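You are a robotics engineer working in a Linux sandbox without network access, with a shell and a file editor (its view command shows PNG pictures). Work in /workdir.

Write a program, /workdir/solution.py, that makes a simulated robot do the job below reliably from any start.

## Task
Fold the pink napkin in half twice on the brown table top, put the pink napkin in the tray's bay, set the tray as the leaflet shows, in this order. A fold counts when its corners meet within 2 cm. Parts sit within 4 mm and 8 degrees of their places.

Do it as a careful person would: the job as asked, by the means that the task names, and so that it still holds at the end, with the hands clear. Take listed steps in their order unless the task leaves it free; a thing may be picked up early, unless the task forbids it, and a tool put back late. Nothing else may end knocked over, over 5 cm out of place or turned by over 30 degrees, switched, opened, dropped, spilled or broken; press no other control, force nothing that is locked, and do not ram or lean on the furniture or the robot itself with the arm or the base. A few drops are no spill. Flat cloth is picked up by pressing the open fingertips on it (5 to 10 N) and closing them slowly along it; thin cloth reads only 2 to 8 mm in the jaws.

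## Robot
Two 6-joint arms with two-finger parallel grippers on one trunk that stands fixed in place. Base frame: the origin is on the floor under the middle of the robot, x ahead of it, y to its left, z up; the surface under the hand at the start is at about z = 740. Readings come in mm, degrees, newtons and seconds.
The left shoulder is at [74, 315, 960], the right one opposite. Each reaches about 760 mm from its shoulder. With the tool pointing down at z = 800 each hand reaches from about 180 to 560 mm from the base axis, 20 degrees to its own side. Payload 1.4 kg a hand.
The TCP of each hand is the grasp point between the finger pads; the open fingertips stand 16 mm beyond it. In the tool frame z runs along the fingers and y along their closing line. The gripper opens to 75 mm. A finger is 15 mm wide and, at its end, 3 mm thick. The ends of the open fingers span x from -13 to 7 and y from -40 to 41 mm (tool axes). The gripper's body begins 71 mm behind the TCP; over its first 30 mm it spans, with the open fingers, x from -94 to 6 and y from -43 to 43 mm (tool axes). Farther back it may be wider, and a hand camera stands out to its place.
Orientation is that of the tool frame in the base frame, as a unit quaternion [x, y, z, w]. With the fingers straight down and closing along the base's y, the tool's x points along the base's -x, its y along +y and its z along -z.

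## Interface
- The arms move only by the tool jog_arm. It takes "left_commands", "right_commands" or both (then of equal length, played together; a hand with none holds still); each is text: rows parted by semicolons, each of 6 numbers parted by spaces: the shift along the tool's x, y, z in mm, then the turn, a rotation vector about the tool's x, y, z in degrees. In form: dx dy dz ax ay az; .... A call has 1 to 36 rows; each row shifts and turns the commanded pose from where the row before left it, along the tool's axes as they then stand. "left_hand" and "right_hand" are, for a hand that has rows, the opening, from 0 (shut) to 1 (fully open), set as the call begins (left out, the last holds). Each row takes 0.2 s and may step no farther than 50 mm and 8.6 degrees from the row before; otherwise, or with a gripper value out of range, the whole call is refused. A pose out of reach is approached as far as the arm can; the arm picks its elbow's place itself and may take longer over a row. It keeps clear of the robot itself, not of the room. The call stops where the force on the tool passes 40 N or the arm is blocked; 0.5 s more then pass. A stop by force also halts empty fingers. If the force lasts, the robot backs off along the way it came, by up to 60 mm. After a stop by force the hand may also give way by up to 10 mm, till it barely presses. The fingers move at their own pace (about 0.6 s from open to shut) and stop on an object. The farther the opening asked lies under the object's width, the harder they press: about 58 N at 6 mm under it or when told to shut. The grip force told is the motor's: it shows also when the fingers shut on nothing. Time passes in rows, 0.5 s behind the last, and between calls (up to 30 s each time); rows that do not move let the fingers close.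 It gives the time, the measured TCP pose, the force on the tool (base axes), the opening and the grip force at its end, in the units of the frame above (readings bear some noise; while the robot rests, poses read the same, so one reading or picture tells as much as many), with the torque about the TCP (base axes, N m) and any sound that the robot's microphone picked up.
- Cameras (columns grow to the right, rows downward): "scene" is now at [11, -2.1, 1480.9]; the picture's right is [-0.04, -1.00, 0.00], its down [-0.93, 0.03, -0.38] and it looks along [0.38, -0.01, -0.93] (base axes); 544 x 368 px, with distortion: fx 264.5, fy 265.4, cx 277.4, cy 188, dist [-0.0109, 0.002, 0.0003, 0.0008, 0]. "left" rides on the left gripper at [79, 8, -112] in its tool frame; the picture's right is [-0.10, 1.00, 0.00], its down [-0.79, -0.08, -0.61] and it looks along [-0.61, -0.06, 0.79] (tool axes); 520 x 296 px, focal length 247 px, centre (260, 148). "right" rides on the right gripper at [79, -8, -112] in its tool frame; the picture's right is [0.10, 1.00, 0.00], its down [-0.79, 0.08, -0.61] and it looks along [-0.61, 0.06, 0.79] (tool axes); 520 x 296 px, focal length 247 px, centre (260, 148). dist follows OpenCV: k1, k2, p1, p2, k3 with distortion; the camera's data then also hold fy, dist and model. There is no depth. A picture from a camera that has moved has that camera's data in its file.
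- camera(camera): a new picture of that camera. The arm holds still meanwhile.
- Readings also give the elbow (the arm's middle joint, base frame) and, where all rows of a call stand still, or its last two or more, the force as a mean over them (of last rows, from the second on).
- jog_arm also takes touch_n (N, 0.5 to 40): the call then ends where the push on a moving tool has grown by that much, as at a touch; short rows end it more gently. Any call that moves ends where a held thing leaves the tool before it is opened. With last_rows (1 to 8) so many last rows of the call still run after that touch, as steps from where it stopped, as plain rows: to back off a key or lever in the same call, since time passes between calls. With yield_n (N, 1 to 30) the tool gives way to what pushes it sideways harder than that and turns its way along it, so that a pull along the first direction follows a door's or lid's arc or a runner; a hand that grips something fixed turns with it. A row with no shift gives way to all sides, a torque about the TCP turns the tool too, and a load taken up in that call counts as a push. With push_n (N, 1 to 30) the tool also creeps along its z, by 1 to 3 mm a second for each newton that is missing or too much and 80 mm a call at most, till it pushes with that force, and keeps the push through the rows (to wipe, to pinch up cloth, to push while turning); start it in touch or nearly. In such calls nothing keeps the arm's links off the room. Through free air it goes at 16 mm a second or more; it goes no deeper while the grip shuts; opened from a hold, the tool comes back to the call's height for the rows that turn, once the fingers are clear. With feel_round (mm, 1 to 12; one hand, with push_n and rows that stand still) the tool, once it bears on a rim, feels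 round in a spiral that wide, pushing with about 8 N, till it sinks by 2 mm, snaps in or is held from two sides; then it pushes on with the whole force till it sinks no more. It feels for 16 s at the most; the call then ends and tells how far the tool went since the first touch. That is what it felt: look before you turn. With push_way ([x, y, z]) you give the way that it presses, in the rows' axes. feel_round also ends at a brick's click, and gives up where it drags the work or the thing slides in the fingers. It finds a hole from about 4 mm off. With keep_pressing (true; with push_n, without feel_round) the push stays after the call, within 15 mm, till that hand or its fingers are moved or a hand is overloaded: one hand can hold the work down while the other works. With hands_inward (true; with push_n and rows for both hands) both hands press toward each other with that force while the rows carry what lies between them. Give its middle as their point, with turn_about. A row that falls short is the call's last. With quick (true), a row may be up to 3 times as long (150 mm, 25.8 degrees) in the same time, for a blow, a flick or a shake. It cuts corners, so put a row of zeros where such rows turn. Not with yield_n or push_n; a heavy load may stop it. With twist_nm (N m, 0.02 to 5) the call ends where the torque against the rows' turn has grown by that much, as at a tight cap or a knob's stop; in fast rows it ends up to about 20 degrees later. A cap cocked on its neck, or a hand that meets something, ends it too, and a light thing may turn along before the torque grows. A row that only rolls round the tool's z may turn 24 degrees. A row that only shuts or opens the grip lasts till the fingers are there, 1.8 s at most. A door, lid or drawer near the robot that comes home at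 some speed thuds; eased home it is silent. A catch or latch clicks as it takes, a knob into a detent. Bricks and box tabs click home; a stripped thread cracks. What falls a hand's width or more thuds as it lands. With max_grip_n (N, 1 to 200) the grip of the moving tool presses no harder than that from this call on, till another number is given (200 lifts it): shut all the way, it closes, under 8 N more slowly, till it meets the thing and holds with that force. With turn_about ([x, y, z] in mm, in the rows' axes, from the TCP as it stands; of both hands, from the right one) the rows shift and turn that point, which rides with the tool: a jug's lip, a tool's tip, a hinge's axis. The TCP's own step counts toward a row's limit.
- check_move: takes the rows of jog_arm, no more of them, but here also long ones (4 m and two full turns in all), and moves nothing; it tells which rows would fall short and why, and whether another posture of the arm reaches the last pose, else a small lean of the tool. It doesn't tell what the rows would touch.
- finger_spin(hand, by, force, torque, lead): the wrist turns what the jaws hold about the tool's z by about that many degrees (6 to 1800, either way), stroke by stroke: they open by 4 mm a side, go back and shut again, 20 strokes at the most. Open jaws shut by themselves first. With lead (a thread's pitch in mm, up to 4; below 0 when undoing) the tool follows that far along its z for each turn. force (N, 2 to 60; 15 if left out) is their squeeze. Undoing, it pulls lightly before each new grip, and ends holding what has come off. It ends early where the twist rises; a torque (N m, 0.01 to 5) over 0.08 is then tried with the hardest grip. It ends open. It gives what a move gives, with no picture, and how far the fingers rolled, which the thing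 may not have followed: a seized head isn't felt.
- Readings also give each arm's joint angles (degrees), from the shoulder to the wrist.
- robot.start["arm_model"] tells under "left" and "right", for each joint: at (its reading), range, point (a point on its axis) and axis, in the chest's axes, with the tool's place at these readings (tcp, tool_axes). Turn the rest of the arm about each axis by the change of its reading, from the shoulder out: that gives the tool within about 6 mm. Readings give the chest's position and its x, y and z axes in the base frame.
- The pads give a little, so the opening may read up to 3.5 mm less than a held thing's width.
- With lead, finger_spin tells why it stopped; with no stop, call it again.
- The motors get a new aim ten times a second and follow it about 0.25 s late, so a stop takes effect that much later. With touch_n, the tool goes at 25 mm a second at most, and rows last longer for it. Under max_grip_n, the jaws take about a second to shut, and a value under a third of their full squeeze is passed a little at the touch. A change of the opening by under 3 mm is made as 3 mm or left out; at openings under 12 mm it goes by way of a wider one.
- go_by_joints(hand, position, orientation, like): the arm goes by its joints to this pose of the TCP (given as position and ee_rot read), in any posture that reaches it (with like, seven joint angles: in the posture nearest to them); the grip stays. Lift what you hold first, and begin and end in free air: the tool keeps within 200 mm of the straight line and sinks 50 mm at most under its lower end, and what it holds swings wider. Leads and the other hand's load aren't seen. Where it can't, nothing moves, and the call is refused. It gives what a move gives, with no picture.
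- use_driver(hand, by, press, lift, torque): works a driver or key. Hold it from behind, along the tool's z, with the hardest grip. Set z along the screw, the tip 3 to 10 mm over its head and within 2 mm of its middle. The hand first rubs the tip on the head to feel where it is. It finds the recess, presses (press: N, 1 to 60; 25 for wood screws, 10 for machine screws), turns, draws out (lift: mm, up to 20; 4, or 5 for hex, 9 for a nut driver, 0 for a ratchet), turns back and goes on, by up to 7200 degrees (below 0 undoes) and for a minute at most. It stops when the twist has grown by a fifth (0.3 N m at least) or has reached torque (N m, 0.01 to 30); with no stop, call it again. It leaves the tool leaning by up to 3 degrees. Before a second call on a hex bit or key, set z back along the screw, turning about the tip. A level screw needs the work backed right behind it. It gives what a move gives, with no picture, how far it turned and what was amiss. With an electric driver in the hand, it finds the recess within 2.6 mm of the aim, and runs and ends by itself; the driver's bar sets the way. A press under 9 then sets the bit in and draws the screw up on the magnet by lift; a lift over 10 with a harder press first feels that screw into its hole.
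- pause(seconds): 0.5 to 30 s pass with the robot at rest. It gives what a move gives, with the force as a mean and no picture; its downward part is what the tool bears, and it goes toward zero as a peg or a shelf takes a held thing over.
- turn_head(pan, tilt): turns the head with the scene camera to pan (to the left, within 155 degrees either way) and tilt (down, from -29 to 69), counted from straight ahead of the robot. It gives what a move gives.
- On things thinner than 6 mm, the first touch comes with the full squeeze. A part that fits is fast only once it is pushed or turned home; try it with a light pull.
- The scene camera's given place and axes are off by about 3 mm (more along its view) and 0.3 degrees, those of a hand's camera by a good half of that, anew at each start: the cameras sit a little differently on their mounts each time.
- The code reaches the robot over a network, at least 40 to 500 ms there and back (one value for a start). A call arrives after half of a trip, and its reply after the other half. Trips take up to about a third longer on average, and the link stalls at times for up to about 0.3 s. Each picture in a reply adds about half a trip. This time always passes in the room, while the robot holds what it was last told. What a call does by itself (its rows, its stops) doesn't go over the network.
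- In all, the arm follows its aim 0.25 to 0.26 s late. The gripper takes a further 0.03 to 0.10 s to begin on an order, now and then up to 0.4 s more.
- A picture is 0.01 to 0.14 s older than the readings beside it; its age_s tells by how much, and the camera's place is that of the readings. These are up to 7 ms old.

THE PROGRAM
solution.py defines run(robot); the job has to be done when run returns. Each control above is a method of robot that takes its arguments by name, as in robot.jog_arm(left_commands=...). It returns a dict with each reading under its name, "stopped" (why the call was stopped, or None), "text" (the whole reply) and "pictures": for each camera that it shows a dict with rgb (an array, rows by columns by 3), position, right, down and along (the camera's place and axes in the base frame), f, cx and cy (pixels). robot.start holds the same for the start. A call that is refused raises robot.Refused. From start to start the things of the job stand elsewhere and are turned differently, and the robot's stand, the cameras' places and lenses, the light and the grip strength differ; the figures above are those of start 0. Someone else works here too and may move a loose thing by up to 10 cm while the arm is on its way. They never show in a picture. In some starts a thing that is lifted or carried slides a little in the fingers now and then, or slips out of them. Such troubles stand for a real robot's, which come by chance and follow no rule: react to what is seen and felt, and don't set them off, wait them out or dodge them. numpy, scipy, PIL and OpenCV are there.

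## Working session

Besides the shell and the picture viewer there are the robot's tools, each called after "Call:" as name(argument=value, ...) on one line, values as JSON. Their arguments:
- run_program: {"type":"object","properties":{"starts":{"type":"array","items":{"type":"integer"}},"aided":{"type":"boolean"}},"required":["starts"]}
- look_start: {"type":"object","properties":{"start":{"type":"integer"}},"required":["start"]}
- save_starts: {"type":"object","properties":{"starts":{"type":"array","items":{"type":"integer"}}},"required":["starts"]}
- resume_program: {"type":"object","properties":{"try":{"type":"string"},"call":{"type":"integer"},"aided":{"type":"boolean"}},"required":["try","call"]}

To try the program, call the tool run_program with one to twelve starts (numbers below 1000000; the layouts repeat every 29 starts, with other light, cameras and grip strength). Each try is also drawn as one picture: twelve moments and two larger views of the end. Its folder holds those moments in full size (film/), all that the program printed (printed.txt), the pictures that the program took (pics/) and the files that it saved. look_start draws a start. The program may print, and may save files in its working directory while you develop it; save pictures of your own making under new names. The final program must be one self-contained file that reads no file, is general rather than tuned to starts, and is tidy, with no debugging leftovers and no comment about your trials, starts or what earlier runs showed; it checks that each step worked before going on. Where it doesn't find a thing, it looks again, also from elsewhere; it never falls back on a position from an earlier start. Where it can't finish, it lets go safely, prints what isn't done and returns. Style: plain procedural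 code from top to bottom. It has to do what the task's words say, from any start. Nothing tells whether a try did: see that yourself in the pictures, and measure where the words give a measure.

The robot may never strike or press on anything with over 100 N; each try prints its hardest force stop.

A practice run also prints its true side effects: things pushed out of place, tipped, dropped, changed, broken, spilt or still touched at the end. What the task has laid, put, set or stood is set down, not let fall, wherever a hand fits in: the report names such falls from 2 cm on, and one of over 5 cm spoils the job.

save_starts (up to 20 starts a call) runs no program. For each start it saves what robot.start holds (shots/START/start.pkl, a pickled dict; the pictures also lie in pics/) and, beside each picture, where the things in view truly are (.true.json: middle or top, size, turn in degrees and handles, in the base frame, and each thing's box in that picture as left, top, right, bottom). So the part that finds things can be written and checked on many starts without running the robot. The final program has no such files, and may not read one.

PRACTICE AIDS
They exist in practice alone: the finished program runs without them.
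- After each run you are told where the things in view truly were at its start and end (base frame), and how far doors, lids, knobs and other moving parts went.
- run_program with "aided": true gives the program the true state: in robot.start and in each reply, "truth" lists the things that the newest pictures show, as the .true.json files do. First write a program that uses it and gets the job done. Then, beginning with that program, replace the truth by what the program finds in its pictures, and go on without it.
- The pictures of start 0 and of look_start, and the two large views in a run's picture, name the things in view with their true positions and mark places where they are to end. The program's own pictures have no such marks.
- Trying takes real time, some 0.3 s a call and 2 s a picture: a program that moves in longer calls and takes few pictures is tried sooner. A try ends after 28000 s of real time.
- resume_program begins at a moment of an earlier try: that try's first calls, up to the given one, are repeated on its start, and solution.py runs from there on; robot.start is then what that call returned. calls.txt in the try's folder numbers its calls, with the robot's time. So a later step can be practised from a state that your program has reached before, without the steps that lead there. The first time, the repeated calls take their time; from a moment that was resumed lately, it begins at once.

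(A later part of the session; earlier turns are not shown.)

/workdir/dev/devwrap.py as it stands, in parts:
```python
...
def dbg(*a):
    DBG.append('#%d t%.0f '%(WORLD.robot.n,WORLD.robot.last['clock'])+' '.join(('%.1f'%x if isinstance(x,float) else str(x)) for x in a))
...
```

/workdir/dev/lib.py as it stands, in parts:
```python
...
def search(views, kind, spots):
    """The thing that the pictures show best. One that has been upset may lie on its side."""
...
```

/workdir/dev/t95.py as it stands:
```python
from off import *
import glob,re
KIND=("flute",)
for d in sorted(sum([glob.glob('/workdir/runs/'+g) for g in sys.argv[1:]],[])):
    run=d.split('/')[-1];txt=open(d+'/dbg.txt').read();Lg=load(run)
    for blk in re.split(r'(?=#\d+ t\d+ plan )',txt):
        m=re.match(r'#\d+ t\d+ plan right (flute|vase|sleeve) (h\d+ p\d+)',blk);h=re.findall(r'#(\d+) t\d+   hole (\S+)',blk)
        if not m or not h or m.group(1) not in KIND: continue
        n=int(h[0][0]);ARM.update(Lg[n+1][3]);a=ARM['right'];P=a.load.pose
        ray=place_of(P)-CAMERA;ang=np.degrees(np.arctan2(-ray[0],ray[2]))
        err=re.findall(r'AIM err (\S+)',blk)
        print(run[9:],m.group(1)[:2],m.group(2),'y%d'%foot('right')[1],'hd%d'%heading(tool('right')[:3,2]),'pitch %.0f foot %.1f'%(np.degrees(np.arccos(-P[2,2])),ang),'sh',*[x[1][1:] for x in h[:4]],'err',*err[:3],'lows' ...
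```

View /tmp/m1.png

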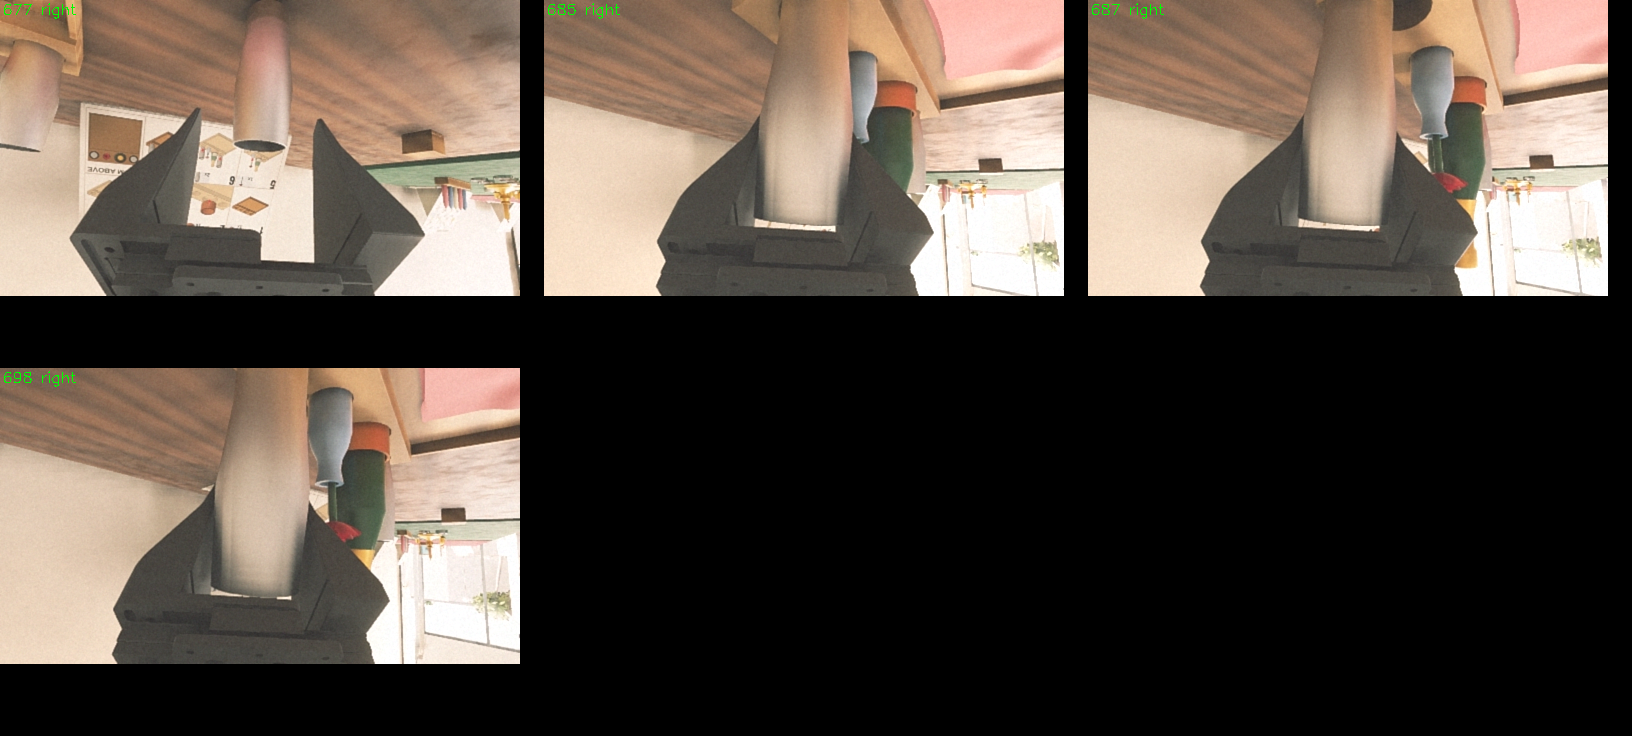

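View /tmp/m.png

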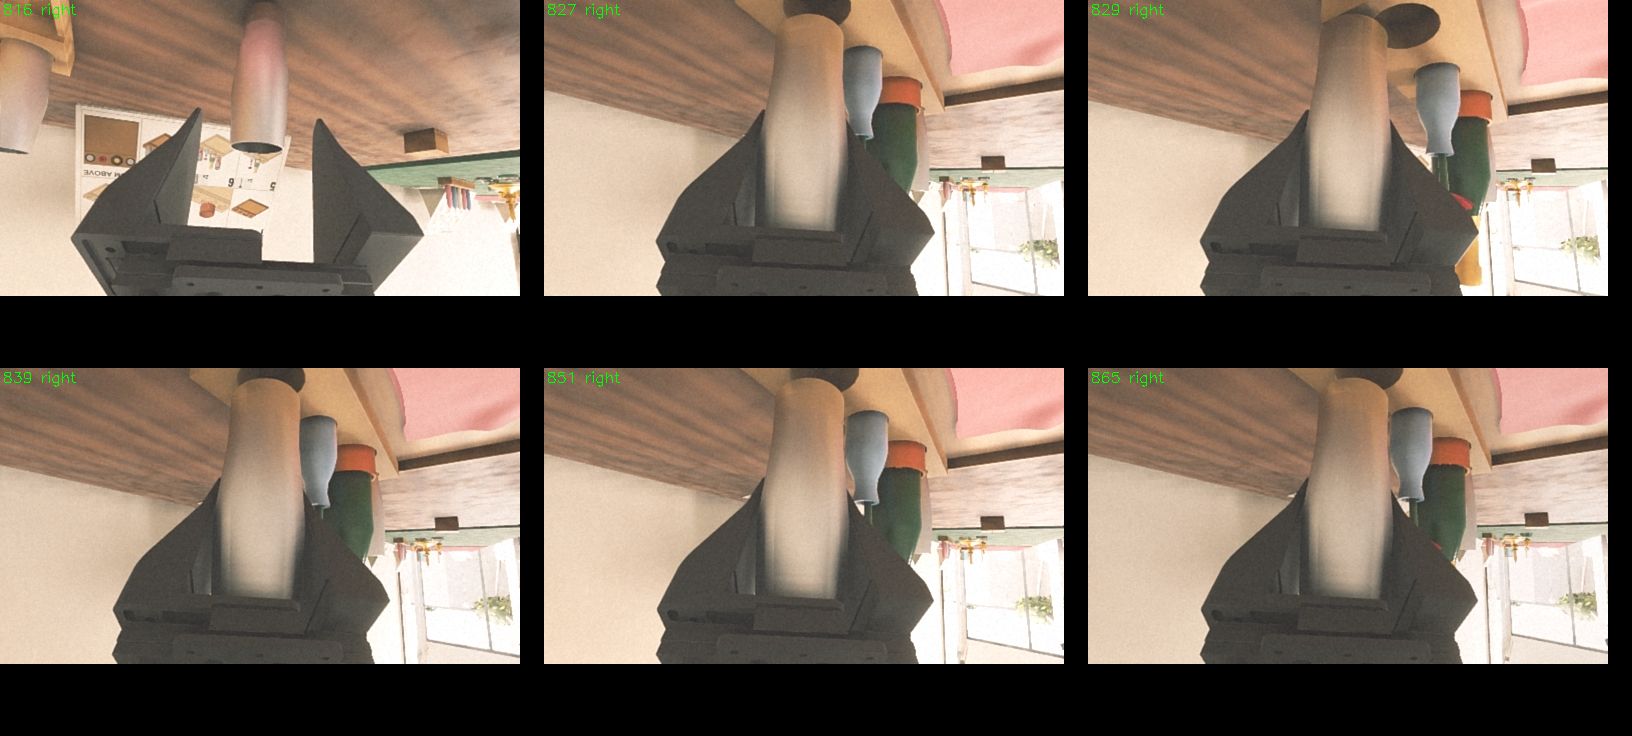

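```bash
cd /workdir/dev; cat > t96.py <<'E'
import glob,re,numpy as np
rows=[]
for f in sorted(glob.glob('../runs/0[67]*/dbg.txt')):
    L=open(f).read().split('\n');kind=None
    for i,l in enumerate(L[:-1]):
        m=re.search(r'plan right (\w+) h(\d+) p(\d+)',l)
        if m: kind=m.groups();first=True
        m=re.search(r'hole ([\d.]+) \[(.*)\]',l);a=re.search(r'AIM err (\S+) ',L[i+1])
        if m and a:
            s=float(m[1]);d=np.array(m[2].split(),float);e=np.array(a[1].split(','),float)
            if not first and 0.1<s<=0.3 and np.linalg.norm(d)>=4: rows.append((f[8:20],kind,s,d[:2],e,(e[:2]-d[:2]*(np.linalg.norm(d)>=5 or s<=0.14)).round(1)))
            first=False
for r in rows: print(*r)
E
python3 t96.py; python3 t95.py '079*' | tail -40
```

```text
069_start160 ('sleeve', '40', '30') 0.28 [ 8.3 -4.5] [-5.  4. -2.] [-13.3   8.5]
069_start160 ('sleeve', '40', '30') 0.24 [-4.5  6.5] [-1. -1. -1.] [ 3.5 -7.5]
069_start160 ('sleeve', '40', '30') 0.19 [8.8 7.2] [-11.  -8.   0.] [-19.8 -15.2]
069_start160 ('sleeve', '40', '30') 0.27 [-9.7 -8.3] [0. 1. 0.] [9.7 9.3]
070_start187 ('flute', '55', '35') 0.3 [3.8 3.9] [-10.  21.  16.] [-13.8  17.1]
070_start196 ('flute', '55', '45') 0.12 [ 2.5 -4.1] [ 1. -2.  0.] [-1.5  2.1]
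070_start196 ('flute', '55', '45') 0.13 [ 2.6 -3.1] [ 1. -1.  0.] [-1.6  2.1]
078_start445 ('flute', '55', '45') 0.17 [ 4.9 -0.3] [-22. -13.  19.] [-22. -13.]
079_start495 ('flute', '55', '40') 0.17 [-2.2  3.5] [1. 2. 0.] [1. 2.]
079_start506 ('flute', '55', '40') 0.23 [-5.2  3.7] [-4.  8. -3.] [1.2 4.3]
079_start506 ('flute', '55', '40') 0.23 [-6.9 -0.1] [-6.  5. -3.] [0.9 5.1]
079_start506 ('flute', '55', '40') 0.18 [-6.8  1.1] [-5.  7. -3.] [1.8 5.9]
079_start506 ('flute', '55', '40') 0.17 [-5.8  2.5] [-5.  6. -1.] [0.8 3.5]
079_start506 ('flute', '55', '40') 0.2 [-5.7  1.5] [-5.  5. -1.] [0.7 3.5]
079_start506 ('flute', '55', '40') 0.16 [-6.1  2.5] [-7.  5.  2.] [-0.9  2.5]
079_start506 ('flute', '55', '40') 0.22 [-6.3  0.6] [-7.  3.  0.] [-0.7  2.4]
079_start506 ('flute', '55', '40') 0.21 [-6.8 -0.3] [-7.  2.  1.] [-0.2  2.3]
079_start512 ('flute', '55', '40') 0.19 [0.1 4.7] [-1. -2.  1.] [-1. -2.]
494 fl h55 p35 y-227 hd-69 pitch 34 foot 17.7 sh .35 .59 err 3,0,-2 2,2,0 lows 1
494 fl h55 p35 y-434 hd69 pitch 36 foot 17.1 sh .62 .47 err 0,6,-5 -1,-1,1 lows 1
495 fl h55 p35 y-273 hd-79 pitch 37 foot 15.8 sh .31 .28 err 0,-4,-4 -1,3,3 lows 2
495 fl h55 p40 y-482 hd49 pitch 41 foot 15.0 sh .19 .52 .17 err -1,4,3 1,2,0 lows 1
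499 fl h55 p40 y-174 hd-50 pitch 39 foot 16.8 sh .22 .59 .43 err -1,4,0 -2,2,1 lows 2
499 fl h55 p40 y-376 hd58 pitch 38 foot 17.5 sh .50 .60 err 0,0,0 -1,0,1 lows 1
501 fl h55 p40 y-217 hd-59 pitch 41 foot 16.5 sh .47 .37 err 1,-2,-1 -1,1,2 lows 1
501 fl h55 p40 y-428 hd50 pitch 42 foot 15.3 sh .36 .32 err 1,1,1 0,0,0 lows 2
504 fl h55 p40 y-169 hd-61 pitch 39 foot 16.5 sh .20 .29 .68 .20 err 3,-2,-4 0,0,1 lows 2
504 fl h55 p35 y-372 hd69 pitch 34 foot 17.1 sh .31 .38 err 1,4,-2 0,0,2 lows 1
506 fl h55 p40 y-276 hd-70 pitch 40 foot 17.8 sh .51 .55 err 2,-2,-2 1,1,1 lows 1
506 fl h55 p40 y-487 hd49 pitch 44 foot 10.9 sh .03 .33 .00 .00 err -12,5,0 -8,5,-1 -9,3,-1 lows 7
506 fl h55 p40 y-482 hd49 pitch 42 foot 15.1 sh .26 .67 .23 .23 err -6,2,4 -4,8,-3 -6,5,-3 lows 7
507 fl h55 p40 y-324 hd-70 pitch 39 foot 17.7 sh .53 .43 err 1,-1,0 0,1,1 lows 1
507 fl h54 p60 y-528 hd30 pitch 59 foot 14.0 sh .31 .32 err -3,1,2 -3,1,1 lows 2
512 fl h55 p35 y-322 hd-78 pitch 38 foot 15.2 sh .24 .35 .25 err -1,-4,-1 -1,2,2 lows 1
512 fl h55 p40 y-532 hd49 pitch 43 foot 14.6 sh .20 .57 .19 err -1,4,1 -1,-2,1 lows 2
514 fl h55 p40 y-222 hd-49 pitch 39 foot 15.8 sh .23 .17 .31 .28 err 0,3,0 0,0,0 lows 2
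514 fl h55 p45 y-427 hd50 pitch 44 foot 14.6 sh .23 .48 .24 err 0,-2,-1 0,0,0 lows 1
517 fl h55 p40 y-280 hd-70 pitch 37 foot 18.4 sh .50 .54 .65 err -1,2,1 -1,0,-1 0,0,-1 lows 3
517 fl h55 p40 y-478 hd50 pitch 40 foot 16.3 sh .47 .51 err 1,2,0 0,1,0 lows 1
521 fl h55 p40 y-178 hd-50 pitch 37 foot 17.7 sh .43 .57 err -1,3,1 -2,3,0 lows 3
521 fl h55 p40 y-379 hd48 pitch 39 foot 16.3 sh .33 .38 err 1,2,-1 0,0,0 lows 1
```

```bash
cd /workdir/runs; for s in 494 506; do sed -n '/CHECKPOINT 3/,/CHECKPOINT 4/p' 079_start$s/dbg.txt | grep -v slide; done; grep -h -E ' (corner|alone|there|NAP4|NAP3) ' 07[6-9]*/dbg.txt | grep MAX | awk '{print}' | head -0; cd ../dev; cat t79.py
```

```text
#207 t448 CHECKPOINT 3
#207 t448 NAP3 c0 [493 100 742] x [  0  -9 -12  -3] y [ 0 -2 -6 -7] z [ 0  1  2 -1] MAX 13.6 top 24.0 [13.9, 20.1]
#209 t448 quarter [339.8 -68.2 740. ] [416.6 -69.3 740. ] 155.8 159.4
#215 t462 still 81 0.3
#226 t476 crease c0 [494  98 742] x [  0  -8 -10  -3] y [ 0 -3 -8 -7] z [ 0  1  2 -1] MAX 13.0 top 31.0 [1.9, 20.1]
#235 t500 corner c0 [493  97 742] x [ 0 -9 -9 -4] y [ 0 -2 -6 -6] z [ 0  1  2 -1] MAX 11.0 top 43.0 [1.9, 8.4]
#237 t504 alone c0 [493  98 742] x [  0  -9 -10  -4] y [ 0 -3 -7 -7] z [ 0  1  2 -1] MAX 12.4 top 43.0 [15.8, 8.4]
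#239 t515 there c0 [ 410 -255  750] x [ 0 -8 -4 -4] y [  0  -3 -22  -9] z [ 0  1  1 -1] MAX 22.4 top 72.0 [15.8, 8.4]
#246 t532 CHECKPOINT 4
#174 t408 CHECKPOINT 3
#174 t408 NAP3 c0 [518  92 742] x [ 0 -6 -7 -4] y [ 0  1 -3 -7] z [ 0  1  7 -1] MAX 10.3 top 25.0 [13.7, 20.1]
#176 t408 quarter [354.1 -66.6 740. ] [435.5 -67.  740. ] 153.9 152.9
#182 t422 still 96 0.2
#192 t442 crease c0 [520  94 742] x [ 0 -5 -6 -3] y [ 0  1 -4 -7] z [ 0  1  5 -1] MAX 8.8 top 28.0 [2.3, 20.1]
#201 t471 corner c0 [519  94 742] x [ 0 -4 -6 -3] y [ 0  1 -4 -7] z [ 0  1  4 -1] MAX 8.3 top 39.0 [2.3, 3.0]
#203 t476 alone c0 [519  94 742] x [ 0 -4 -6 -3] y [ 0  1 -4 -7] z [ 0  1  4 -1] MAX 8.3 top 39.0 [16.0, 3.0]
#205 t487 there c0 [ 499 -307  749] x [ 0 -1 -3 -4] y [ 0 -1 -5 -6] z [0 2 3 0] MAX 7.2 top 68.0 [16.0, 2.3]
#212 t505 CHECKPOINT 4
import glob,re,sys,numpy as np
# per-stage offsets of the top pair from the bottom pair
def nums(s): return np.array([float(x) for x in re.findall(r'-?\d+\.?\d*',re.sub(r'c\d(-c\d)?','',s))])
for d in sorted(sum((glob.glob('../runs/'+g) for g in sys.argv[1:]),[])):
    L=[l.split(' ',2)[2] for l in open(d+'/dbg.txt').read().split('\n') if l.count(' ')>2]
    o=d[9:11]+' '+d[17:];on=0
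    for l in L:
        t=l.split()[0]
        if t=='NAP2': on=1;n=nums(l);o+=' [%d,%d %d,%d]'%(n[3],n[4],n[9],n[10])
        if not on: continue
        if t=='VAR': o+=l[3:]
        if t=='MISHAP': o+=' !'+l.split()[-3]
        if t in('landed','alone','rolled','NAP3','crease','corner','there','NAP4'):
            n=nums(l[len(t):])
            if 'MAX' not in l: o+=' %s(w%.1f)'%(t[:3],n[-2] if t=='crease' else n[-1]);continue
            o+=' %s(%d,%d %d,%d%s%s)'%(t[:3] if t[0]!='N' else t,n[4],n[8],n[5],n[9],' z%d'%max(n[12:14]) if max(n[12:14])>6 else '',' w%.1f'%(n[-2] if t=='crease' else n[-1]) if t in('crease','corner') else '')
            if t[0]=='N': o+='=%d t%d'%(n[15],n[16])+('\n      ' if t=='NAP3' else '')
    print(o)
```

```bash
cd /workdir/dev; python3 t79.py '07[6-9]*' | grep -E 'cor\(' | sed 's/^ *//' | awk '{print}' | head -70
```

```text
76 321 [742,-1 0,-2] A cre(w1.7) cor(w2.0) lan(0,-37 -3,-40 z42) alo(1,-38 -2,-41 z43) NAP3(1,-1 3,-1)=8 t31
cre(3,-1 6,-2 w2.0) cor(3,-1 6,-2 w3.3) alo(3,-1 6,-2) the(7,-6 9,-7) NAP4(7,-6 9,-8)=12 t42
76 323 [741,2 1,-2] N1 cre(w2.0) cor(w2.0) lan(-1,-34 -4,-38 z46) NAP3(7,11 3,20)=26 t28
cre(7,11 4,18 w3.4) cor(8,11 5,19 w3.4) alo(8,12 5,19) the(4,17 1,24) NAP4(4,19 1,25)=32 t35
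76 331 [744,2 -2,-3] N3 cre(w1.8) cor(w2.1) lan(3,-37 -3,-41 z38) rol(3,-36 -3,-40 z42) alo(3,-36 -3,-40 z42) NAP3(14,-36 12,-40 z23)=45 t28
cre(15,-39 12,-42 z22 w2.8) cor(15,-38 13,-42 z21 w8.4) alo(15,-39 13,-43 z20) the(3,27 17,-4) NAP4(3,27 17,-3)=34 t33
76 338 [744,0 -1,-4] N1 cre(w1.9) cor(w2.2) lan(-5,-31 -9,-33 z37) NAP3(7,22 2,-34 z7)=56 t43
76 343 [742,0 0,-2] N3 cre(w2.0) cor(w2.1) lan(4,-39 2,-42 z41) rol(10,-35 7,-39 z48) alo(10,-35 7,-39 z48) NAP3(20,-47 18,-42 z27)=57 t29
cre(21,-47 18,-41 z27 w1.7) cor(17,-54 16,-48 z14 w3.6) alo(17,-54 16,-48 z14) the(9,27 13,12) NAP4(9,27 13,12)=33 t30
76 350 [742,-2 0,-1] A cre(w1.9) cor(w1.9) lan(16,-45 12,-48 z39) alo(15,-45 11,-48 z39) NAP3(17,-5 18,-7)=19 t24
cre(18,-4 19,-7 w1.6) cor(16,-5 17,-10 w3.0) alo(16,-6 17,-11) the(17,-8 20,-14) NAP4(17,-8 20,-15)=25 t28
76 352 [744,0 -2,-4] N1 cre(w1.8) cor(w2.2) lan(-8,-30 -14,-34 z43) NAP3(4,17 -2,20)=25 t32
cre(2,17 -3,20 w1.4) cor(2,17 -2,20 w2.5) alo(2,17 -3,20) the(2,19 -1,21) NAP4(2,19 -1,21)=28 t39
76 360 [741,1 1,-3] N3 cre(w1.9) cor(w2.2) lan(0,-31 -6,-35 z42) rol(14,-33 8,-37 z48) alo(14,-33 8,-37 z47) NAP3(21,11 20,8 z9)=26 t21
cre(21,13 21,10 w1.9) cor(17,7 14,3 w3.5) alo(17,7 14,3) the(17,-2 15,-7) NAP4(17,-2 14,-6)=17 t32
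76 367 [744,1 -2,-3] N1 cre(w1.9) cor(w2.2) lan(1,-35 -2,-37 z34) NAP3(14,10 12,14)=21 t24
76 369 [742,-1 0,-1] A cre(w1.9) cor(w2.2) lan(-2,-55 -5,-59 z70) alo(-2,-55 -5,-59 z70) NAP3(-10,-5 -5,-11)=12 t27
cre(-9,-5 -5,-11 w2.7) cor(-8,-6 -4,-12 w2.7) alo(-8,-6 -4,-12) the(-8,-5 -8,-11) NAP4(-8,-5 -8,-10)=13 t31
76 372 [744,3 -2,-2] N3 cre(w1.9) cor(w2.1) lan(9,-32 3,-37 z40) rol(20,-33 14,-37 z48) alo(21,-33 15,-37 z48) NAP3(28,13 33,-45 z29)=61 t31
cre(28,13 30,-47 z28 w3.3) cor(32,23 29,-49 w2.8) alo(33,24 29,-48) the(36,19 35,13) NAP4(36,21 35,14)=45 t32
77 379 [742,1 0,-1] cre(w1.8) cor(w2.1) lan(-9,-27 -14,-31 z43) alo(-8,-26 -13,-30 z43) NAP3(-9,12 -5,10)=17 t49
cre(-6,10 -2,7 w2.7) cor(-6,11 -2,9 w2.4) alo(-6,11 -2,9) the(-1,4 3,2) NAP4(-1,4 3,1)=8 t47
77 381 [742,2 1,36] cre(w1.7) cor(w2.0) lan(-41,-36 -5,-31 z44) alo(-44,-36 -8,-31 z44) NAP3(-47,21 -4,13)=51 t36
cre(-44,17 -1,12 w2.7) cor(-41,16 3,11 w3.4) alo(-42,17 3,12) the(-28,14 9,7) NAP4(-28,12 7,7)=35 t31
77 389 [743,1 0,-1] cre(w1.9) cor(w2.1) lan(-1,-23 -4,-26 z36) alo(2,-19 0,-23 z39) NAP3(6,17 8,13)=22 t26
cre(6,17 7,13 w1.9) !the cre(6,16 7,12 w1.7) cor(5,15 6,11 w2.5) alo(5,15 6,11) the(11,4 13,-2)
77 398 [742,-3 0,-1] cre(w1.9) cor(w2.1) lan(-5,-26 -10,-31 z44) alo(-2,-24 -7,-29 z45) NAP3(-2,15 3,10)=19 t31
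cre(-1,14 5,9 w3.1) cor(-1,14 5,9 w6.3) alo(-1,14 5,9) the(6,13 11,3) NAP4(6,14 11,3)=21 t30
77 401 [742,5 0,-1] cre(w1.8) cor(w2.0) lan(-1,-29 -4,-33 z39) alo(4,-27 1,-31 z41) NAP3(4,9 8,7)=13 t27
cre(6,8 10,6 w1.8) cor(6,8 9,6 w2.4) alo(6,8 9,6) the(11,-2 13,-6) NAP4(11,-2 12,-5)=13 t39
77 408 [741,1 1,-1] cre(w2.0) cor(w2.0) lan(0,-40 -4,-43 z46) alo(4,-42 0,-46 z46) NAP3(6,-4 7,-8)=10 t26
cre(7,-5 10,-9 w2.7) cor(10,-5 13,-9 w7.0) alo(10,-4 13,-8) the(9,-5 11,-7) NAP4(10,-5 11,-7)=15 t37
77 410 [742,-1 0,-3] cre(w2.0) cor(w2.1) lan(-10,-33 -16,-37 z42) alo(-12,-34 -19,-38 z44) NAP3(-10,6 -9,8)=17 t23
cre(-8,6 -7,8 w1.8) cor(-8,9 -8,12 w7.4) alo(-8,8 -8,11) the(-12,26 1,5) NAP4(-13,27 0,6)=32 t32
77 418 [743,1 0,35] cre(w1.8) !missed cre(w1.8) cor(w1.8) lan(w1.8) alo(w1.8) NAP(w19.6) cre(w3.5)
77 427 [742,2 0,-3] cre(w1.8) cor(w2.0) lan(-1,-35 -5,-40 z41) alo(1,-34 -3,-39 z42) NAP3(2,1 4,-3)=8 t25
cre(3,1 5,-4 w2.8) cor(4,1 6,-5 w3.2) alo(4,0 6,-5) the(6,-3 7,-8) NAP4(7,-2 8,-7)=10 t30
77 430 [742,-2 0,-3] cre(w1.9) cor(w2.1) lan(-3,-27 -5,-31 z39) alo(2,-24 0,-28 z41) NAP3(6,13 8,8)=18 t24
cre(6,13 8,7 w1.7) cor(6,10 7,6 w7.6) alo(6,10 6,6) the(9,-1 11,-9) NAP4(9,-1 11,-9)=14 t32
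77 437 [741,3 2,-3] cre(w1.9) cor(w2.1) lan(-8,-37 -13,-41 z41) alo(-8,-37 -13,-40 z41) NAP3(-4,1 -1,-2)=9 t44
cre(-4,1 1,-2 w2.1) cor(-4,2 1,-1 w2.7) alo(-4,2 1,-1) the(-3,-1 1,-4) NAP4(-2,-1 2,-5)=6 t37
77 439 [743,32 0,41] cre(w2.7) cor(w1.8) lan(w1.8) alo(w1.8) NAP(w19.8) cre(w2.4) cor(w7.8) alo(w7.8) the(w7.8) NAP(w45.9)
78 435 [742,1 0,0] cre(w1.9) cor(w2.2) lan(-3,-45 -7,-51 z42) alo(-2,-47 -6,-53 z42) NAP3(-2,-5 4,-9)=10 t27
cre(0,-5 7,-9 w2.7) cor(0,-5 7,-8 w3.2) alo(0,-5 7,-8) the(2,-6 8,-10) NAP4(2,-6 8,-10)=12 t37
78 436 [741,-27 0,-12] cre(w1.9) cor(w1.9) lan(3,-40 -3,-43 z41) alo(8,-41 2,-44 z43) NAP3(7,-2 6,-9)=32 t20
cre(7,-3 6,-10 w1.9) cor(8,-4 7,-10 w2.7) alo(8,-4 7,-10) the(7,-6 6,-12) NAP4(7,-6 5,-12)=27 t27 !missed
78 438 [742,-2 0,-1] cre(w1.8) cor(w2.2) lan(-11,-39 -17,-44 z43) alo(-8,-42 -14,-47 z40) NAP3(-9,-2 -9,-5)=10 t28
cre(-7,-2 -4,-5 w3.4) cor(-4,-3 0,-5 w2.5) alo(-5,-3 -1,-5) the(-3,-2 -3,-5) NAP4(-3,-2 -3,-5)=6 t34 !has !has !has !take !take !take
78 440 [741,1 1,-1] cre(w1.9) cor(w2.2) lan(-3,-44 -10,-50 z44) alo(0,-43 -7,-48 z39) NAP3(-3,-4 -1,-9 z14)=16 t29
cre(-2,-4 2,-9 w1.9) cor(-2,-4 1,-10 w2.6) alo(-2,-4 1,-10) the(-1,-5 1,-12) NAP4(-1,-5 1,-11)=11 t32 !has !missed !missed !has !take !take !take !take
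78 444 [745,-1 -3,-1] cre(w1.8) cor(w2.1) lan(-5,-24 -9,-28 z37) alo(-2,-23 -6,-27 z33) NAP3(-6,11 -5,7 z9)=18 t27
cre(-5,11 -2,7 w1.8) cor(-3,7 1,0 w8.0) alo(-2,6 2,-1) the(-1,3 1,-4) NAP4(0,3 2,-5)=8 t37 !where
78 445 [744,1 -2,-2] cre(w1.9) cor(w2.2) lan(-5,-38 -7,-42 z38) alo(-4,-39 -6,-43 z35) NAP3(0,-1 3,-4)=7 t26
cre(2,-2 5,-5 w3.2) cor(6,-7 6,-7 w3.0) alo(6,-8 6,-7) the(7,-11 6,-10) NAP4(8,-11 8,-11)=14 t45 !in
78 447 [743,3 -1,-1] cre(w1.7) cor(w2.0) lan(-6,-36 -8,-39 z42) alo(0,-35 -2,-38 z39) NAP3(2,4 5,1)=9 t37
cre(4,4 9,1 w1.7) cor(3,3 4,-1 w3.4) alo(3,3 4,-1) the(5,-2 5,-8) NAP4(4,-2 4,-8)=9 t31 !the !the
78 450 [742,-3 0,-4] cre(w2.0) cor(w2.0) lan(-13,-39 -18,-42 z43) alo(-9,-41 -14,-44 z38) NAP3(-5,-2 -5,-5)=7 t24
cre(-5,-2 -5,-8 w1.6) cor(-11,-5 -7,-16 w2.3) alo(-11,-5 -7,-16) the(-11,-5 -6,-18) NAP4(-11,-5 -6,-19)=20 t46
78 452 [742,-2 0,-1] cre(w2.0) cor(w2.1) lan(-11,-35 -13,-37 z39) alo(-18,-36 -20,-38 z37) NAP3(-17,-25 -11,-24 z35)=46 t38
cre(-18,-25 -12,-24 z35 w2.0) cor(-27,-24 -19,-23 z36 w3.4) alo(-28,-21 -20,-21 z35) the(-30,3 -17,-3) NAP4(-31,2 -18,-2)=31 t40 !missed
78 458 [741,1 1,-3] cre(w1.9) cor(w2.2) lan(-11,-36 -16,-39 z37) alo(-9,-36 -14,-38 z37) NAP3(-6,2 -4,-1)=7 t30
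cre(-5,2 -3,-1 w3.4) cor(-5,1 -1,-3 w2.5) alo(-5,1 -1,-3) the(-3,0 -1,-5) NAP4(-4,0 -1,-5)=5 t28 !where
78 462 [741,2 1,-5] cre(w2.0) cor(w2.0) lan(-10,-34 -19,-39 z45) alo(-6,-35 -15,-41 z43) NAP3(-2,4 -4,1)=13 t24
cre(1,3 -2,0 w3.4) cor(3,2 0,0 w2.4) alo(2,2 0,0) the(5,-1 1,-4) NAP4(5,0 1,-3)=10 t37
78 468 [742,-2 0,-4] cre(w1.9) cor(w2.2) lan(-7,-38 -12,-42 z39) alo(-2,-42 -7,-45 z37) NAP3(1,-3 0,-9 z13)=15 t22
cre(3,-4 3,-9 w3.3) cor(5,-4 6,-9 w3.0) alo(5,-4 6,-9) the(6,-6 5,-11) NAP4(6,-6 5,-10)=11 t35 !where
79 494 [742,-3 0,-5] cre(w1.9) cor(w2.2) lan(-14,-46 -23,-51 z47) alo(-11,-45 -20,-50 z45) NAP3(-9,-2 -12,-6)=13 t24
cre(-8,-3 -10,-8 w1.9) cor(-9,-2 -9,-6 w8.4) alo(-9,-3 -10,-7) the(-8,-3 -4,-22) NAP4(-8,-3 -4,-22)=22 t28
79 495 [742,-2 0,-2] cre(w1.7) cor(w1.9) lan(3,-43 1,-47 z43) alo(5,-41 3,-47 z41) NAP3(6,-5 9,-11)=14 t24
cre(6,-4 10,-11 w2.4) cor(6,-5 6,-13 w2.4) alo(6,-5 6,-13) the(6,-8 6,-15) NAP4(6,-8 6,-15)=16 t31
```

```bash
cd /workdir/dev; python3 t79.py '079*' | cut -c1-150; cat t85.py; python3 t85.py 079_start494 226 240 | cut -c1-220
```

```text
79 494 [742,-3 0,-5] cre(w1.9) cor(w2.2) lan(-14,-46 -23,-51 z47) alo(-11,-45 -20,-50 z45) NAP3(-9,-2 -12,-6)=13 t24
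       cre(-8,-3 -10,-8 w1.9) cor(-9,-2 -9,-6 w8.4) alo(-9,-3 -10,-7) the(-8,-3 -4,-22) NAP4(-8,-3 -4,-22)=22 t28
79 495 [742,-2 0,-2] cre(w1.7) cor(w1.9) lan(3,-43 1,-47 z43) alo(5,-41 3,-47 z41) NAP3(6,-5 9,-11)=14 t24
       cre(6,-4 10,-11 w2.4) cor(6,-5 6,-13 w2.4) alo(6,-5 6,-13) the(6,-8 6,-15) NAP4(6,-8 6,-15)=16 t31
79 499 [742,-3 0,-5] cre(w1.8) cor(w2.2) lan(-7,-35 -12,-39 z41) alo(0,-35 -6,-39 z38) NAP3(3,5 3,0)=10 t20
       cre(2,5 3,0 w2.9) cor(3,1 1,-3 w2.5) alo(3,1 1,-3) the(4,-1 2,-6) NAP4(4,-1 1,-5)=6 t28 !has !has !has !has
79 501 [741,1 2,-1] cre(w1.9) cor(w2.1) lan(-5,-40 -8,-44 z50) alo(-4,-39 -7,-43 z51) NAP3(-2,1 1,-4)=6 t27
       cre(-1,0 2,-4 w3.5) cor(1,0 5,-6 w3.3) alo(1,-1 5,-7) the(2,-2 4,-8) NAP4(2,-2 4,-8)=9 t30 !the
79 504 [741,1 1,-4] cre(w1.9) cor(w2.3) lan(-5,-49 -10,-52 z46) alo(-2,-49 -7,-53 z48) NAP3(0,-8 2,-12)=12 t28
       cre(0,-8 2,-12 w1.9) cor(1,-8 3,-14 w2.7) alo(1,-8 3,-14) the(2,-10 3,-15) NAP4(2,-9 3,-15)=15 t35
79 506 [741,-2 2,-5] cre(w1.9) cor(w1.9) lan(-12,-39 -18,-43 z43) alo(-8,-39 -15,-43 z41) NAP3(-6,1 -7,-3 z7)=10 t25
       cre(-5,1 -6,-4 w2.3) cor(-4,1 -6,-4 w3.0) alo(-4,1 -6,-4) the(-1,-1 -3,-5) NAP4(-2,-2 -4,-5)=8 t26 !not !not
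79 507 [744,5 -2,-2] cre(w1.8) cor(w2.1) lan(-5,-39 -10,-43 z40) alo(0,-41 -4,-45 z40) NAP3(7,-3 8,-6)=11 t38
       cre(9,-5 11,-9 w2.4) cor(11,-4 12,-8 w3.0) alo(11,-4 12,-7) the(10,-8 8,-9) NAP4(11,-8 9,-8)=13 t37 !missed
79 509 [742,-3 0,-3] cre(w1.8) cor(w2.1) lan(3,-42 0,-47 z39) alo(7,-40 4,-45 z42) NAP3(6,-4 9,-10)=13 t25
       cre(7,-4 10,-12 w1.8) cor(6,-4 8,-12 w2.9) alo(6,-4 8,-12) the(9,-7 9,-14) NAP4(9,-8 9,-14)=16 t28 !in !in !has !take
79 512 [744,-4 -2,-3] cre(w1.8) cor(w2.0) lan(-14,-38 -20,-41 z45) alo(-13,-43 -18,-46 z40) NAP3(-7,0 -7,-4)=8 t28
       cre(-5,0 -6,-5 w1.8) cor(-4,-5 -5,-9 w3.2) alo(-5,-5 -5,-9) the(-5,-5 -6,-9) NAP4(-5,-5 -6,-9)=10 t31 !it
79 514 [742,-2 0,-2] cre(w1.9) cor(w2.2) lan(-5,-42 -10,-46 z49) alo(0,-40 -5,-43 z49) NAP3(5,-1 4,-5)=8 t26
       cre(6,-1 6,-5 w2.8) cor(3,-3 2,-7 w2.5) alo(3,-3 2,-7) the(2,-6 2,-10) NAP4(3,-6 3,-9)=9 t31 !in
79 517 [743,5 -1,-1] cre(w2.0) cor(w2.2) lan(-4,-37 -7,-42 z44) alo(1,-38 -2,-42 z40) NAP3(0,0 4,-2)=8 t37
       cre(3,0 8,-3 w3.7) cor(7,-1 10,0 w2.6) alo(7,-1 9,0) the(6,0 7,1) NAP4(6,0 7,2)=8 t36
79 521 [743,0 -1,-3] cre(w1.9) cor(w2.1) lan(-14,-36 -21,-41 z41) alo(-7,-44 -14,-49 z40) NAP3(-6,-3 -6,-7 z10)=13 t28
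       cre(-4,-4 -4,-8 w2.9) cor(-3,-4 -2,-8 w2.4) alo(-3,-4 -3,-9) the(-1,-4 -2,-9) NAP4(-1,-4 -2,-8)=8 t32 !missed
from off import *
run,a,b=sys.argv[1],int(sys.argv[2]),int(sys.argv[3])
Lg=[l for l in load(run) if 'refused' not in l[2]]
for i in range(a,b+1):
    name,kw,r,arm=Lg[i]
    if 'clock' not in r: print(i,name,kw);continue
    o=[i,name,'t%.1f'%r['clock'],{k:(v if 'comm' not in k else v.count(';')+1) for k,v in kw.items() if k not in('position','orientation','like')}]
    for h in SIDE: o+=[h[0],np.array(r[h+'_position']),np.array(r[h+'_ft_force']).round().astype(int),r[h+'_gripper_width']]
    print(*o,r.get('stopped') or '')
226 jog_arm t476.0 {'left_hand': 0.0, 'left_commands': 4} l [363.8 -32.4 769.1] [1 0 0] 1.9 r [ 233.9 -488.2 1025. ] [0 0 0] 20.1 
227 jog_arm t480.7 {'left_commands': 20} l [377.4 -15.  797. ] [0 0 0] 1.9 r [ 233.9 -488.2 1025. ] [1 0 0] 20.1 
228 jog_arm t485.0 {'max_grip_n': 200, 'right_hand': 0.6666666666666666, 'right_commands': 17} l [377.3 -14.5 796.2] [-1  0  1] 1.9 r [396.9 -80.1 811.4] [-2 -1  1] 49.9 
229 jog_arm t486.0 {'right_commands': 2} l [377.3 -14.4 796.1] [1 0 1] 1.9 r [397.2 -79.1 810.2] [-1  0  0] 49.9 
230 jog_arm t489.3 {'right_commands': 13} l [377.3 -14.2 795.9] [0 0 0] 1.9 r [399.3 -22.9 778.6] [-1  0  1] 49.9 
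231 jog_arm t491.7 {'right_commands': 9} l [377.3 -14.1 795.8] [ 0 -2  1] 1.9 r [398.7 -23.3 774.5] [ 0 -1  5] 49.9 
232 jog_arm t492.8 {'right_commands': 2} l [377.3 -14.  795.8] [0 0 1] 1.9 r [397.2 -24.  775.3] [1 1 1] 49.9 
233 jog_arm t496.8 {'right_commands': 17, 'left_commands': 17} l [369.1 -25.7 765.6] [0 1 2] 1.9 r [411.2 -26.4 775.4] [-2  0  1] 49.9 
234 jog_arm t498.3 {'right_hand': 0.16, 'right_commands': 4} l [369.1 -25.8 765.6] [0 1 1] 1.9 r [416.4 -35.4 763.1] [-2 -1  1] 12.1 
235 jog_arm t499.9 {'right_hand': 0.0, 'right_commands': 4} l [369.2 -26.  765.9] [-1  0  1] 1.9 r [416.5 -35.5 763. ] [-1 -1  1] 8.4 
236 jog_arm t501.4 {'left_hand': 0.21333333333333335, 'left_commands': 3} l [369.3 -26.6 766.3] [1 0 0] 15.8 r [416.6 -35.7 762.8] [-1  0  2] 8.4 
237 jog_arm t504.5 {'left_commands': 12} l [338.  -28.5 815.6] [ 1 -1 -1] 15.8 r [416.8 -35.7 762.9] [-1  0  1] 8.4 
238 jog_arm t509.9 {'right_commands': 24} l [337.8 -28.4 815.5] [ 0 -1 -2] 15.8 r [ 315.8 -197.4  800.2] [ 1  0 -1] 8.4 
239 jog_arm t515.2 {'right_commands': 23} l [337.7 -28.2 815.5] [ 1  0 -1] 15.8 r [ 317.4 -389.3  791. ] [0 1 0] 8.4 
240 jog_arm t516.7 {'right_hand': 0.6133333333333333, 'right_commands': 3} l [337.7 -28.2 815.5] [0 0 0] 15.8 r [ 317.  -389.   791.2] [-1  1  0] 46.5 
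```

```bash
cd /workdir/dev; cat src/20_plan.py; cd ../runs; grep -B8 -A2 'swung too far' 079*/dbg.txt | cut -c1-170; grep -B4 -A8 'MISHAP the arm' 079*/dbg.txt | cut -c1-200
```

```text
# ---------------------------------------------------------------- shapes and free space

# The round things as (height, radius) from the foot up.
PROFILE = {
    'flute': [(0, 19), (20, 19), (65, 22.5), (85, 22.5), (118, 20.5)],
    'sleeve': [(0, 30.3), (44, 30.3)],
    'bottle': [(0, 26), (95, 26), (130, 15.5), (146, 12.7), (168, 12.3), (171, 13.6), (184, 13.6)],
    'vase': [(0, 16), (48, 16), (70, 7.7), (84, 9.2)],
    'rose': [(0, 2.7), (100, 2.7), (108, 16.5), (116, 11)],
    'block': [(0, 39), (43, 39)],
}
# A finger's sections as (z, least x, thickness) in the tool frame.
FINGER = np.array([(16, -9, 3), (4, -17, 4.5), (-8, -27, 7), (-20, -40, 11), (-32, -55, 16),
                   (-44, -74, 22), (-56, -88, 24), (-68, -88, 24)], float)
# Middles of the balls that make up the wrist, in the knuckle's frame.
KNUCKLE = np.array([(-37, 0, 0), (-37, 0, 45), (0, 0, 35), (0, 0, 60)], float)
TABLE_HALF = np.array([370.0, 640.0])
# In the tray's frame, whose origin lies on the table under its middle.
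TRAY_HALF, TRAY_FLOOR = np.array([140.0, 132.0]), 8.0
WALL_TOP, NAPKIN_TOP = 20.0, 36.0
RAIL_FRONT, RAIL_TOP = 63.7, 28.0
HOLE_X = 101.9
HOLES = {'left flute': (102.0, 19.7), 'sleeve': (32.0, 30.7), 'vase': (-39.05, 16.73),
         'right flute': (-102.0, 19.7)}


def height_of(kind):
    return PROFILE[kind][-1][0]


def radius_at(kind, height):
    return np.interp(height, *np.transpose(PROFILE[kind]))


def finger_points(width, side):
    return np.array([(x, side * (width / 2 + out), z) for z, least, thick in FINGER
                     for x in np.linspace(least, 6, int((6 - least) / 16) + 2)
                     for out in (0, thick)])


def hand_balls(width):
    """The gripper with its camera as balls (x, y, z, radius) in the tool frame."""
    balls = [(*point, 0) for side in (1, -1) for point in finger_points(width, side)]
    balls += [(x, y, -76, 14) for x in (-80, -56, -32, -8) for y in (-32, -11, 11, 32)]
    balls += [(-44, 0, z, 34) for z in (-105, -135)] + [(-44, 0, -166, 45)]
    balls += [(x, 0, -132, 9) for x in (0, 20, 40, 60)]
    balls += [(x, y, z, 11) for x, z in ((77, -127), (94, -114), (98, -120), (82, -133))
              for y in (-20, 0, 20)]
    return np.array(balls, float)


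def load_balls(load):
    """What the hand holds as balls in the tool frame."""
    heights = np.linspace(0, height_of(load.kind), int(height_of(load.kind) / 20) + 2)
    points = [radius_at(load.kind, z) * level(angle) + z * UP
              for z in heights for angle in range(0, 360, 36)]
    return np.c_[carried(load.pose, np.array(points)), np.zeros(len(points))]


def gap_to_thing(thing, points):
    local = (points - place_of(thing.pose)) @ thing.pose[:3, :3]
    along = local[..., 2]
    aside = np.hypot(local[..., 0], local[..., 1]) - radius_at(thing.kind, along)
    beyond = np.maximum(-along, along - height_of(thing.kind))
    return np.where((aside > 0) & (beyond > 0), np.hypot(aside, beyond), np.maximum(aside, beyond))


def gap_to_box(pose, low, high, points):
    local = (points - place_of(pose)) @ pose[:3, :3]
    return np.maximum(low - local, local - high).max(-1)


def gap_to_edge(points):
    """How far points lie within the table's top."""
    return (TABLE_HALF - abs(points[..., :2] - WORLD.table[:2])).min(-1)


def ground_at(points):
    """How high over the table a thing rests at these points."""
    local = carried(inv(WORLD.tray), points)
    on_tray = (abs(local[..., :2]) < TRAY_HALF).all(-1)
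    return on_tray * np.where(local[..., 0] > RAIL_FRONT, RAIL_TOP, TRAY_FLOOR + 6)


def gap_to_fittings(points):
    """Distance to the robot's base plate, the leaflet and the tray."""
    bay_top = NAPKIN_TOP if WORLD.mind_napkin else WALL_TOP
    gaps = [gap_to_box(np.eye(4), [-200, -430, 850], [160, 430, 872], points),
            gap_to_box(WORLD.leaflet @ turn(Y, 36), [0, -215, -20], [200, 215, 335], points),
            gap_to_box(WORLD.tray, [*-TRAY_HALF, -9], [RAIL_FRONT, TRAY_HALF[1], bay_top], points),
            gap_to_box(WORLD.tray, [RAIL_FRONT, -TRAY_HALF[1], -9], [*TRAY_HALF, RAIL_TOP], points)]
    return np.min(gaps, 0)


def body_points(hand, poses, width, load=None):
    """Middles and radii of the balls that make up hand, load and forearm at each pose."""
    balls = hand_balls(width)
    if load is not None:
        balls = np.vstack([balls, load_balls(load)])
    elbow, wrist, knuckle, _ = chain(hand, joints_for(hand, poses))
    forearm = np.stack([place_of(wrist + share * (elbow - wrist)) for share in (0, 0.2, 0.4, 0.7)], -2)
    links = [carried(poses, balls[:, :3]), forearm, carried(knuckle, KNUCKLE)]
    return np.concatenate(links, -2), np.r_[balls[:, 3], np.full(4 + len(KNUCKLE), 43)]


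def gap_between(first, second):
    """The least distance between two sets of balls."""
    (points, radii), (others, other_radii) = ((p[..., r > 0, :], r[r > 0]) for p, r in (first, second))
    spans = norm(points[..., :, None, :] - others[..., None, :, :], axis=-1)
    return (spans - radii[:, None] - other_radii).min((-1, -2))


def clearance(hand, poses, width=JAWS, load=None, but=(), table=0.0, fittings=0.0, other=None, slack=2):
    """Room around the arm at each pose. The table and the fittings count as that much farther.

    The other hand stands where it is, or at the poses given.
    """
    points, radii = body_points(hand, poses, width, load)
    gaps = [points[..., 2] - TABLE + table, gap_to_fittings(points) + fittings]
    gaps += [gap_to_thing(thing, points) for thing in WORLD.things
             if not any(thing is one for one in but)]
    room = (np.min(gaps, 0) - radii).min(-1)
    elbow = place_of(chain(hand, joints_for(hand, poses))[0])
    upper_arm = root(hand) + np.array([[0, -60], [0, 0], [0.2, 0], [0.4, 0], [0.6, 0]]) @ np.stack([elbow - root(hand), 0 * elbow + UP], -2)
    room = np.minimum(room, gap_between((points[..., :-8, :], radii[:-8]), (upper_arm, np.full(5, 58))))
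    other = tool(OTHER[hand]) if other is None else other
    if norm(place_of(poses) - place_of(other), axis=-1).min(initial=999) < 500:
        room = np.minimum(room, gap_between((points, radii), body_points(OTHER[hand], other, width)))
    return np.where(leeway(hand, poses) > slack, room, -99)


def route(hand, goal, room):
    """The shortest way, keeping low with a load, that leaves this much room."""
    arm, start = ARM[hand], tool(hand)
    ends = place_of(np.array([start, goal]))
    end_room = clearance(hand, np.array([start, goal]), arm.width, arm.load, table=12, slack=-99)
    end_room = np.maximum(end_room, [-40, -8]) - 2
    rng, slack = np.random.default_rng(len(WORLD.things)), min(2, leeway(hand, start) - 1)
    ways = [(0, [start, goal])]
    # Half way there, as the crow flies or as the joints go: the wrist may have to turn the long way round.
    middles = line(start, goal, count=2)[0], chain(hand, (joints_for(hand, start) + joints_for(hand, goal)) / 2)[-1]
    for spread in rng.uniform(0, 1, 1500):
        top = ends[:, 2].min() + rng.uniform(0, 300) * spread ** 0.5
        way = [start]
        for share, pose in zip((0, 0.5, 1), (start, middles[rng.integers(2)], goal)):
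            point = place_of(pose) + rng.normal(0, (130 if share == 0.5 else 35) * spread, 3)
            point[2] = max(top, place_of(pose)[2])
            if arm.load is None and share != 0.5:
                pose = pose @ turn(Y, rng.normal(0, 25 * spread)) @ turn(Z, rng.normal(0, 25 * spread))
            way.append(shift(point - place_of(pose)) @ pose)
        way.append(goal)
        length = norm(np.diff(place_of(np.array(way)), axis=0), axis=1).sum()
        ways.append((length + 150 * spread + (4 * (top - ends[:, 2].min()) if arm.load else 0), way))
    for _, way in sorted(ways, key=lambda entry: entry[0]):
        if leeway(hand, np.array(way[1:])).min() < slack:
            continue
        path = lines(way, 16)
        from_ends = norm(place_of(path)[:, None] - ends, axis=-1)
        need = end_room + 0.12 * from_ends + np.clip(-10 - end_room, 0, 0.4 * from_ends)
        need = np.minimum(room, need.min(1))
        if all((clearance(hand, path[k::4], arm.width, arm.load, table=12, slack=slack) >= need[k::4]).all()
               for k in range(min(4, len(path)))):
            return way
    return None


def travel(hand, goal, within=None, rooms=(25, 15, 8, 2), **options):
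    """Go to a pose around all that stands on the table, if there is a way."""
    for room in rooms:
        way = route(hand, goal, room)
        if way:
            follow({hand: lines(way, 18 if ARM[hand].load else 32)}, **options)
            if within:
                settle({hand: goal}, within)
            return True
    return False


def reach_for(hand, goal, within=2.0, **options):
    if not travel(hand, goal, within, **options):
        raise Mishap('the %s hand finds no way' % hand)


def parking_pose(hand):
    return tool_pose([230, 480 * SIDE[hand], 1020], 45 * SIDE[hand], 20)


def park(hand):
    """Take the hand up and out of the head camera's view."""
    if norm(place_of(tool(hand) - parking_pose(hand))) > 30:
        reach_for(hand, parking_pose(hand), None, rooms=(25, 15, 8, 0, -8))
        renew_aim(hand)


def park_both():
    for hand in sorted(SIDE, key=lambda hand: -tool(hand)[2, 3]):
        park(hand)


def rise_from_start():
    """Before anything is known: straight up, then aside, high above the table."""
    ways = {}
    for hand in SIDE:
        start = tool(hand)
        high = tool_pose([*place_of(start)[:2], 1025], bearing(hand, place_of(start)) / 2, 20)
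        ways[hand] = lines([start, high, parking_pose(hand)])
    follow(ways, left_hand=1.0, right_hand=1.0)
    for hand in SIDE:
        renew_aim(hand)

079_start509/dbg.txt-#455 t909 left bottle 0.83 -2,2,2 true -4,0,0 t0
079_start509/dbg.txt-#458 t915 plan right bottle h154 p30 w51 427,-49 to 599,-287 room 120
079_start509/dbg.txt-#460 t920 confirm 0.66 [-7.2  0.1 -0.3]
079_start509/dbg.txt-#463 t928 gripped 25.5 of 27.2
079_start509/dbg.txt-#474 t947   watch 0.84 [ 19.  -18.4  -3. ]
079_start509/dbg.txt-#474 t947   load 0.56 1 [ 9.  -8.   0.1] tilt [-4.2  2.6]
079_start509/dbg.txt-#474 t947   holder 0.88 [ 2.8 -8.1  2.1]
079_start509/dbg.txt-#474 t947 AIM err 0,-1,-1 t0
079_start509/dbg.txt:#474 t947 MISHAP the bottle has swung too far in the fingers
079_start509/dbg.txt-#483 t972   load 0.70 1 [ 9.7 12.5 -6.3] tilt [-2.7 -3.8]
079_start509/dbg.txt-#489 t980   lags [0.7 1.4 2.4 4.8 7.2]
079_start509/dbg.txt-#494 t987 left bottle 0.88 -10,-3,0 true -10,-7,0 t0
079_start509/dbg.txt-#498 t993 plan right bottle h154 p30 w51 419,-53 to 598,-287 room 111
079_start509/dbg.txt-#501 t999 confirm 0.68 [-3.9 -2.9  1.5]
079_start509/dbg.txt-#505 t1007 gripped 25.5 of 27.2
079_start509/dbg.txt-#514 t1025   watch 0.76 [ 18.1 -15.8  -3.8]
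079_start509/dbg.txt-#514 t1025   load 0.53 1 [ 8.5 -5.8  0.1] tilt [-3.7  2. ]
079_start509/dbg.txt-#514 t1025   holder 0.92 [ 3.3 -8.7  2.5]
079_start509/dbg.txt-#514 t1025 AIM err 0,-1,-2 t1
079_start509/dbg.txt:#514 t1025 MISHAP the bottle has swung too far in the fingers
079_start509/dbg.txt-#523 t1050   load 0.72 1 [ 7.1  9.2 -4.3] tilt [-1.6 -2.6]
079_start509/dbg.txt-#528 t1057   lags [-2.6 -0.2  0.   2.4]
--
079_start514/dbg.txt-#314 t659   watch 0.93 [12.2 -8.  -0.2]
079_start514/dbg.txt-#314 t659   load 0.68 1 [ 4.6 -3.9 -0.3] tilt [-2.2  1.7]
079_start514/dbg.txt-#314 t659   holder 0.92 [-0.4 -4.7  3.1]
079_start514/dbg.txt-#314 t659 AIM err -2,2,1 t0
079_start514/dbg.txt-#318 t666   watch 0.87 [ 8.7 -4.5  0.4]
079_start514/dbg.txt-#318 t666   load 0.66 1 [ 1.1 -1.6  0.5] tilt [-0.1  0.5]
079_start514/dbg.txt-#318 t666   holder 0.93 [ 0.6 -0.7 -0.5]
079_start514/dbg.txt-#318 t666 AIM err -2,1,1 t4
079_start514/dbg.txt:#318 t666 MISHAP the bottle has swung too far in the fingers
079_start514/dbg.txt-#329 t693   load 0.64 1 [ 9.   9.3 -3.2] tilt [-2.6 -2.8]
079_start514/dbg.txt-#335 t702   lags [2.5 0.5 1.  3.4 5.8]
```

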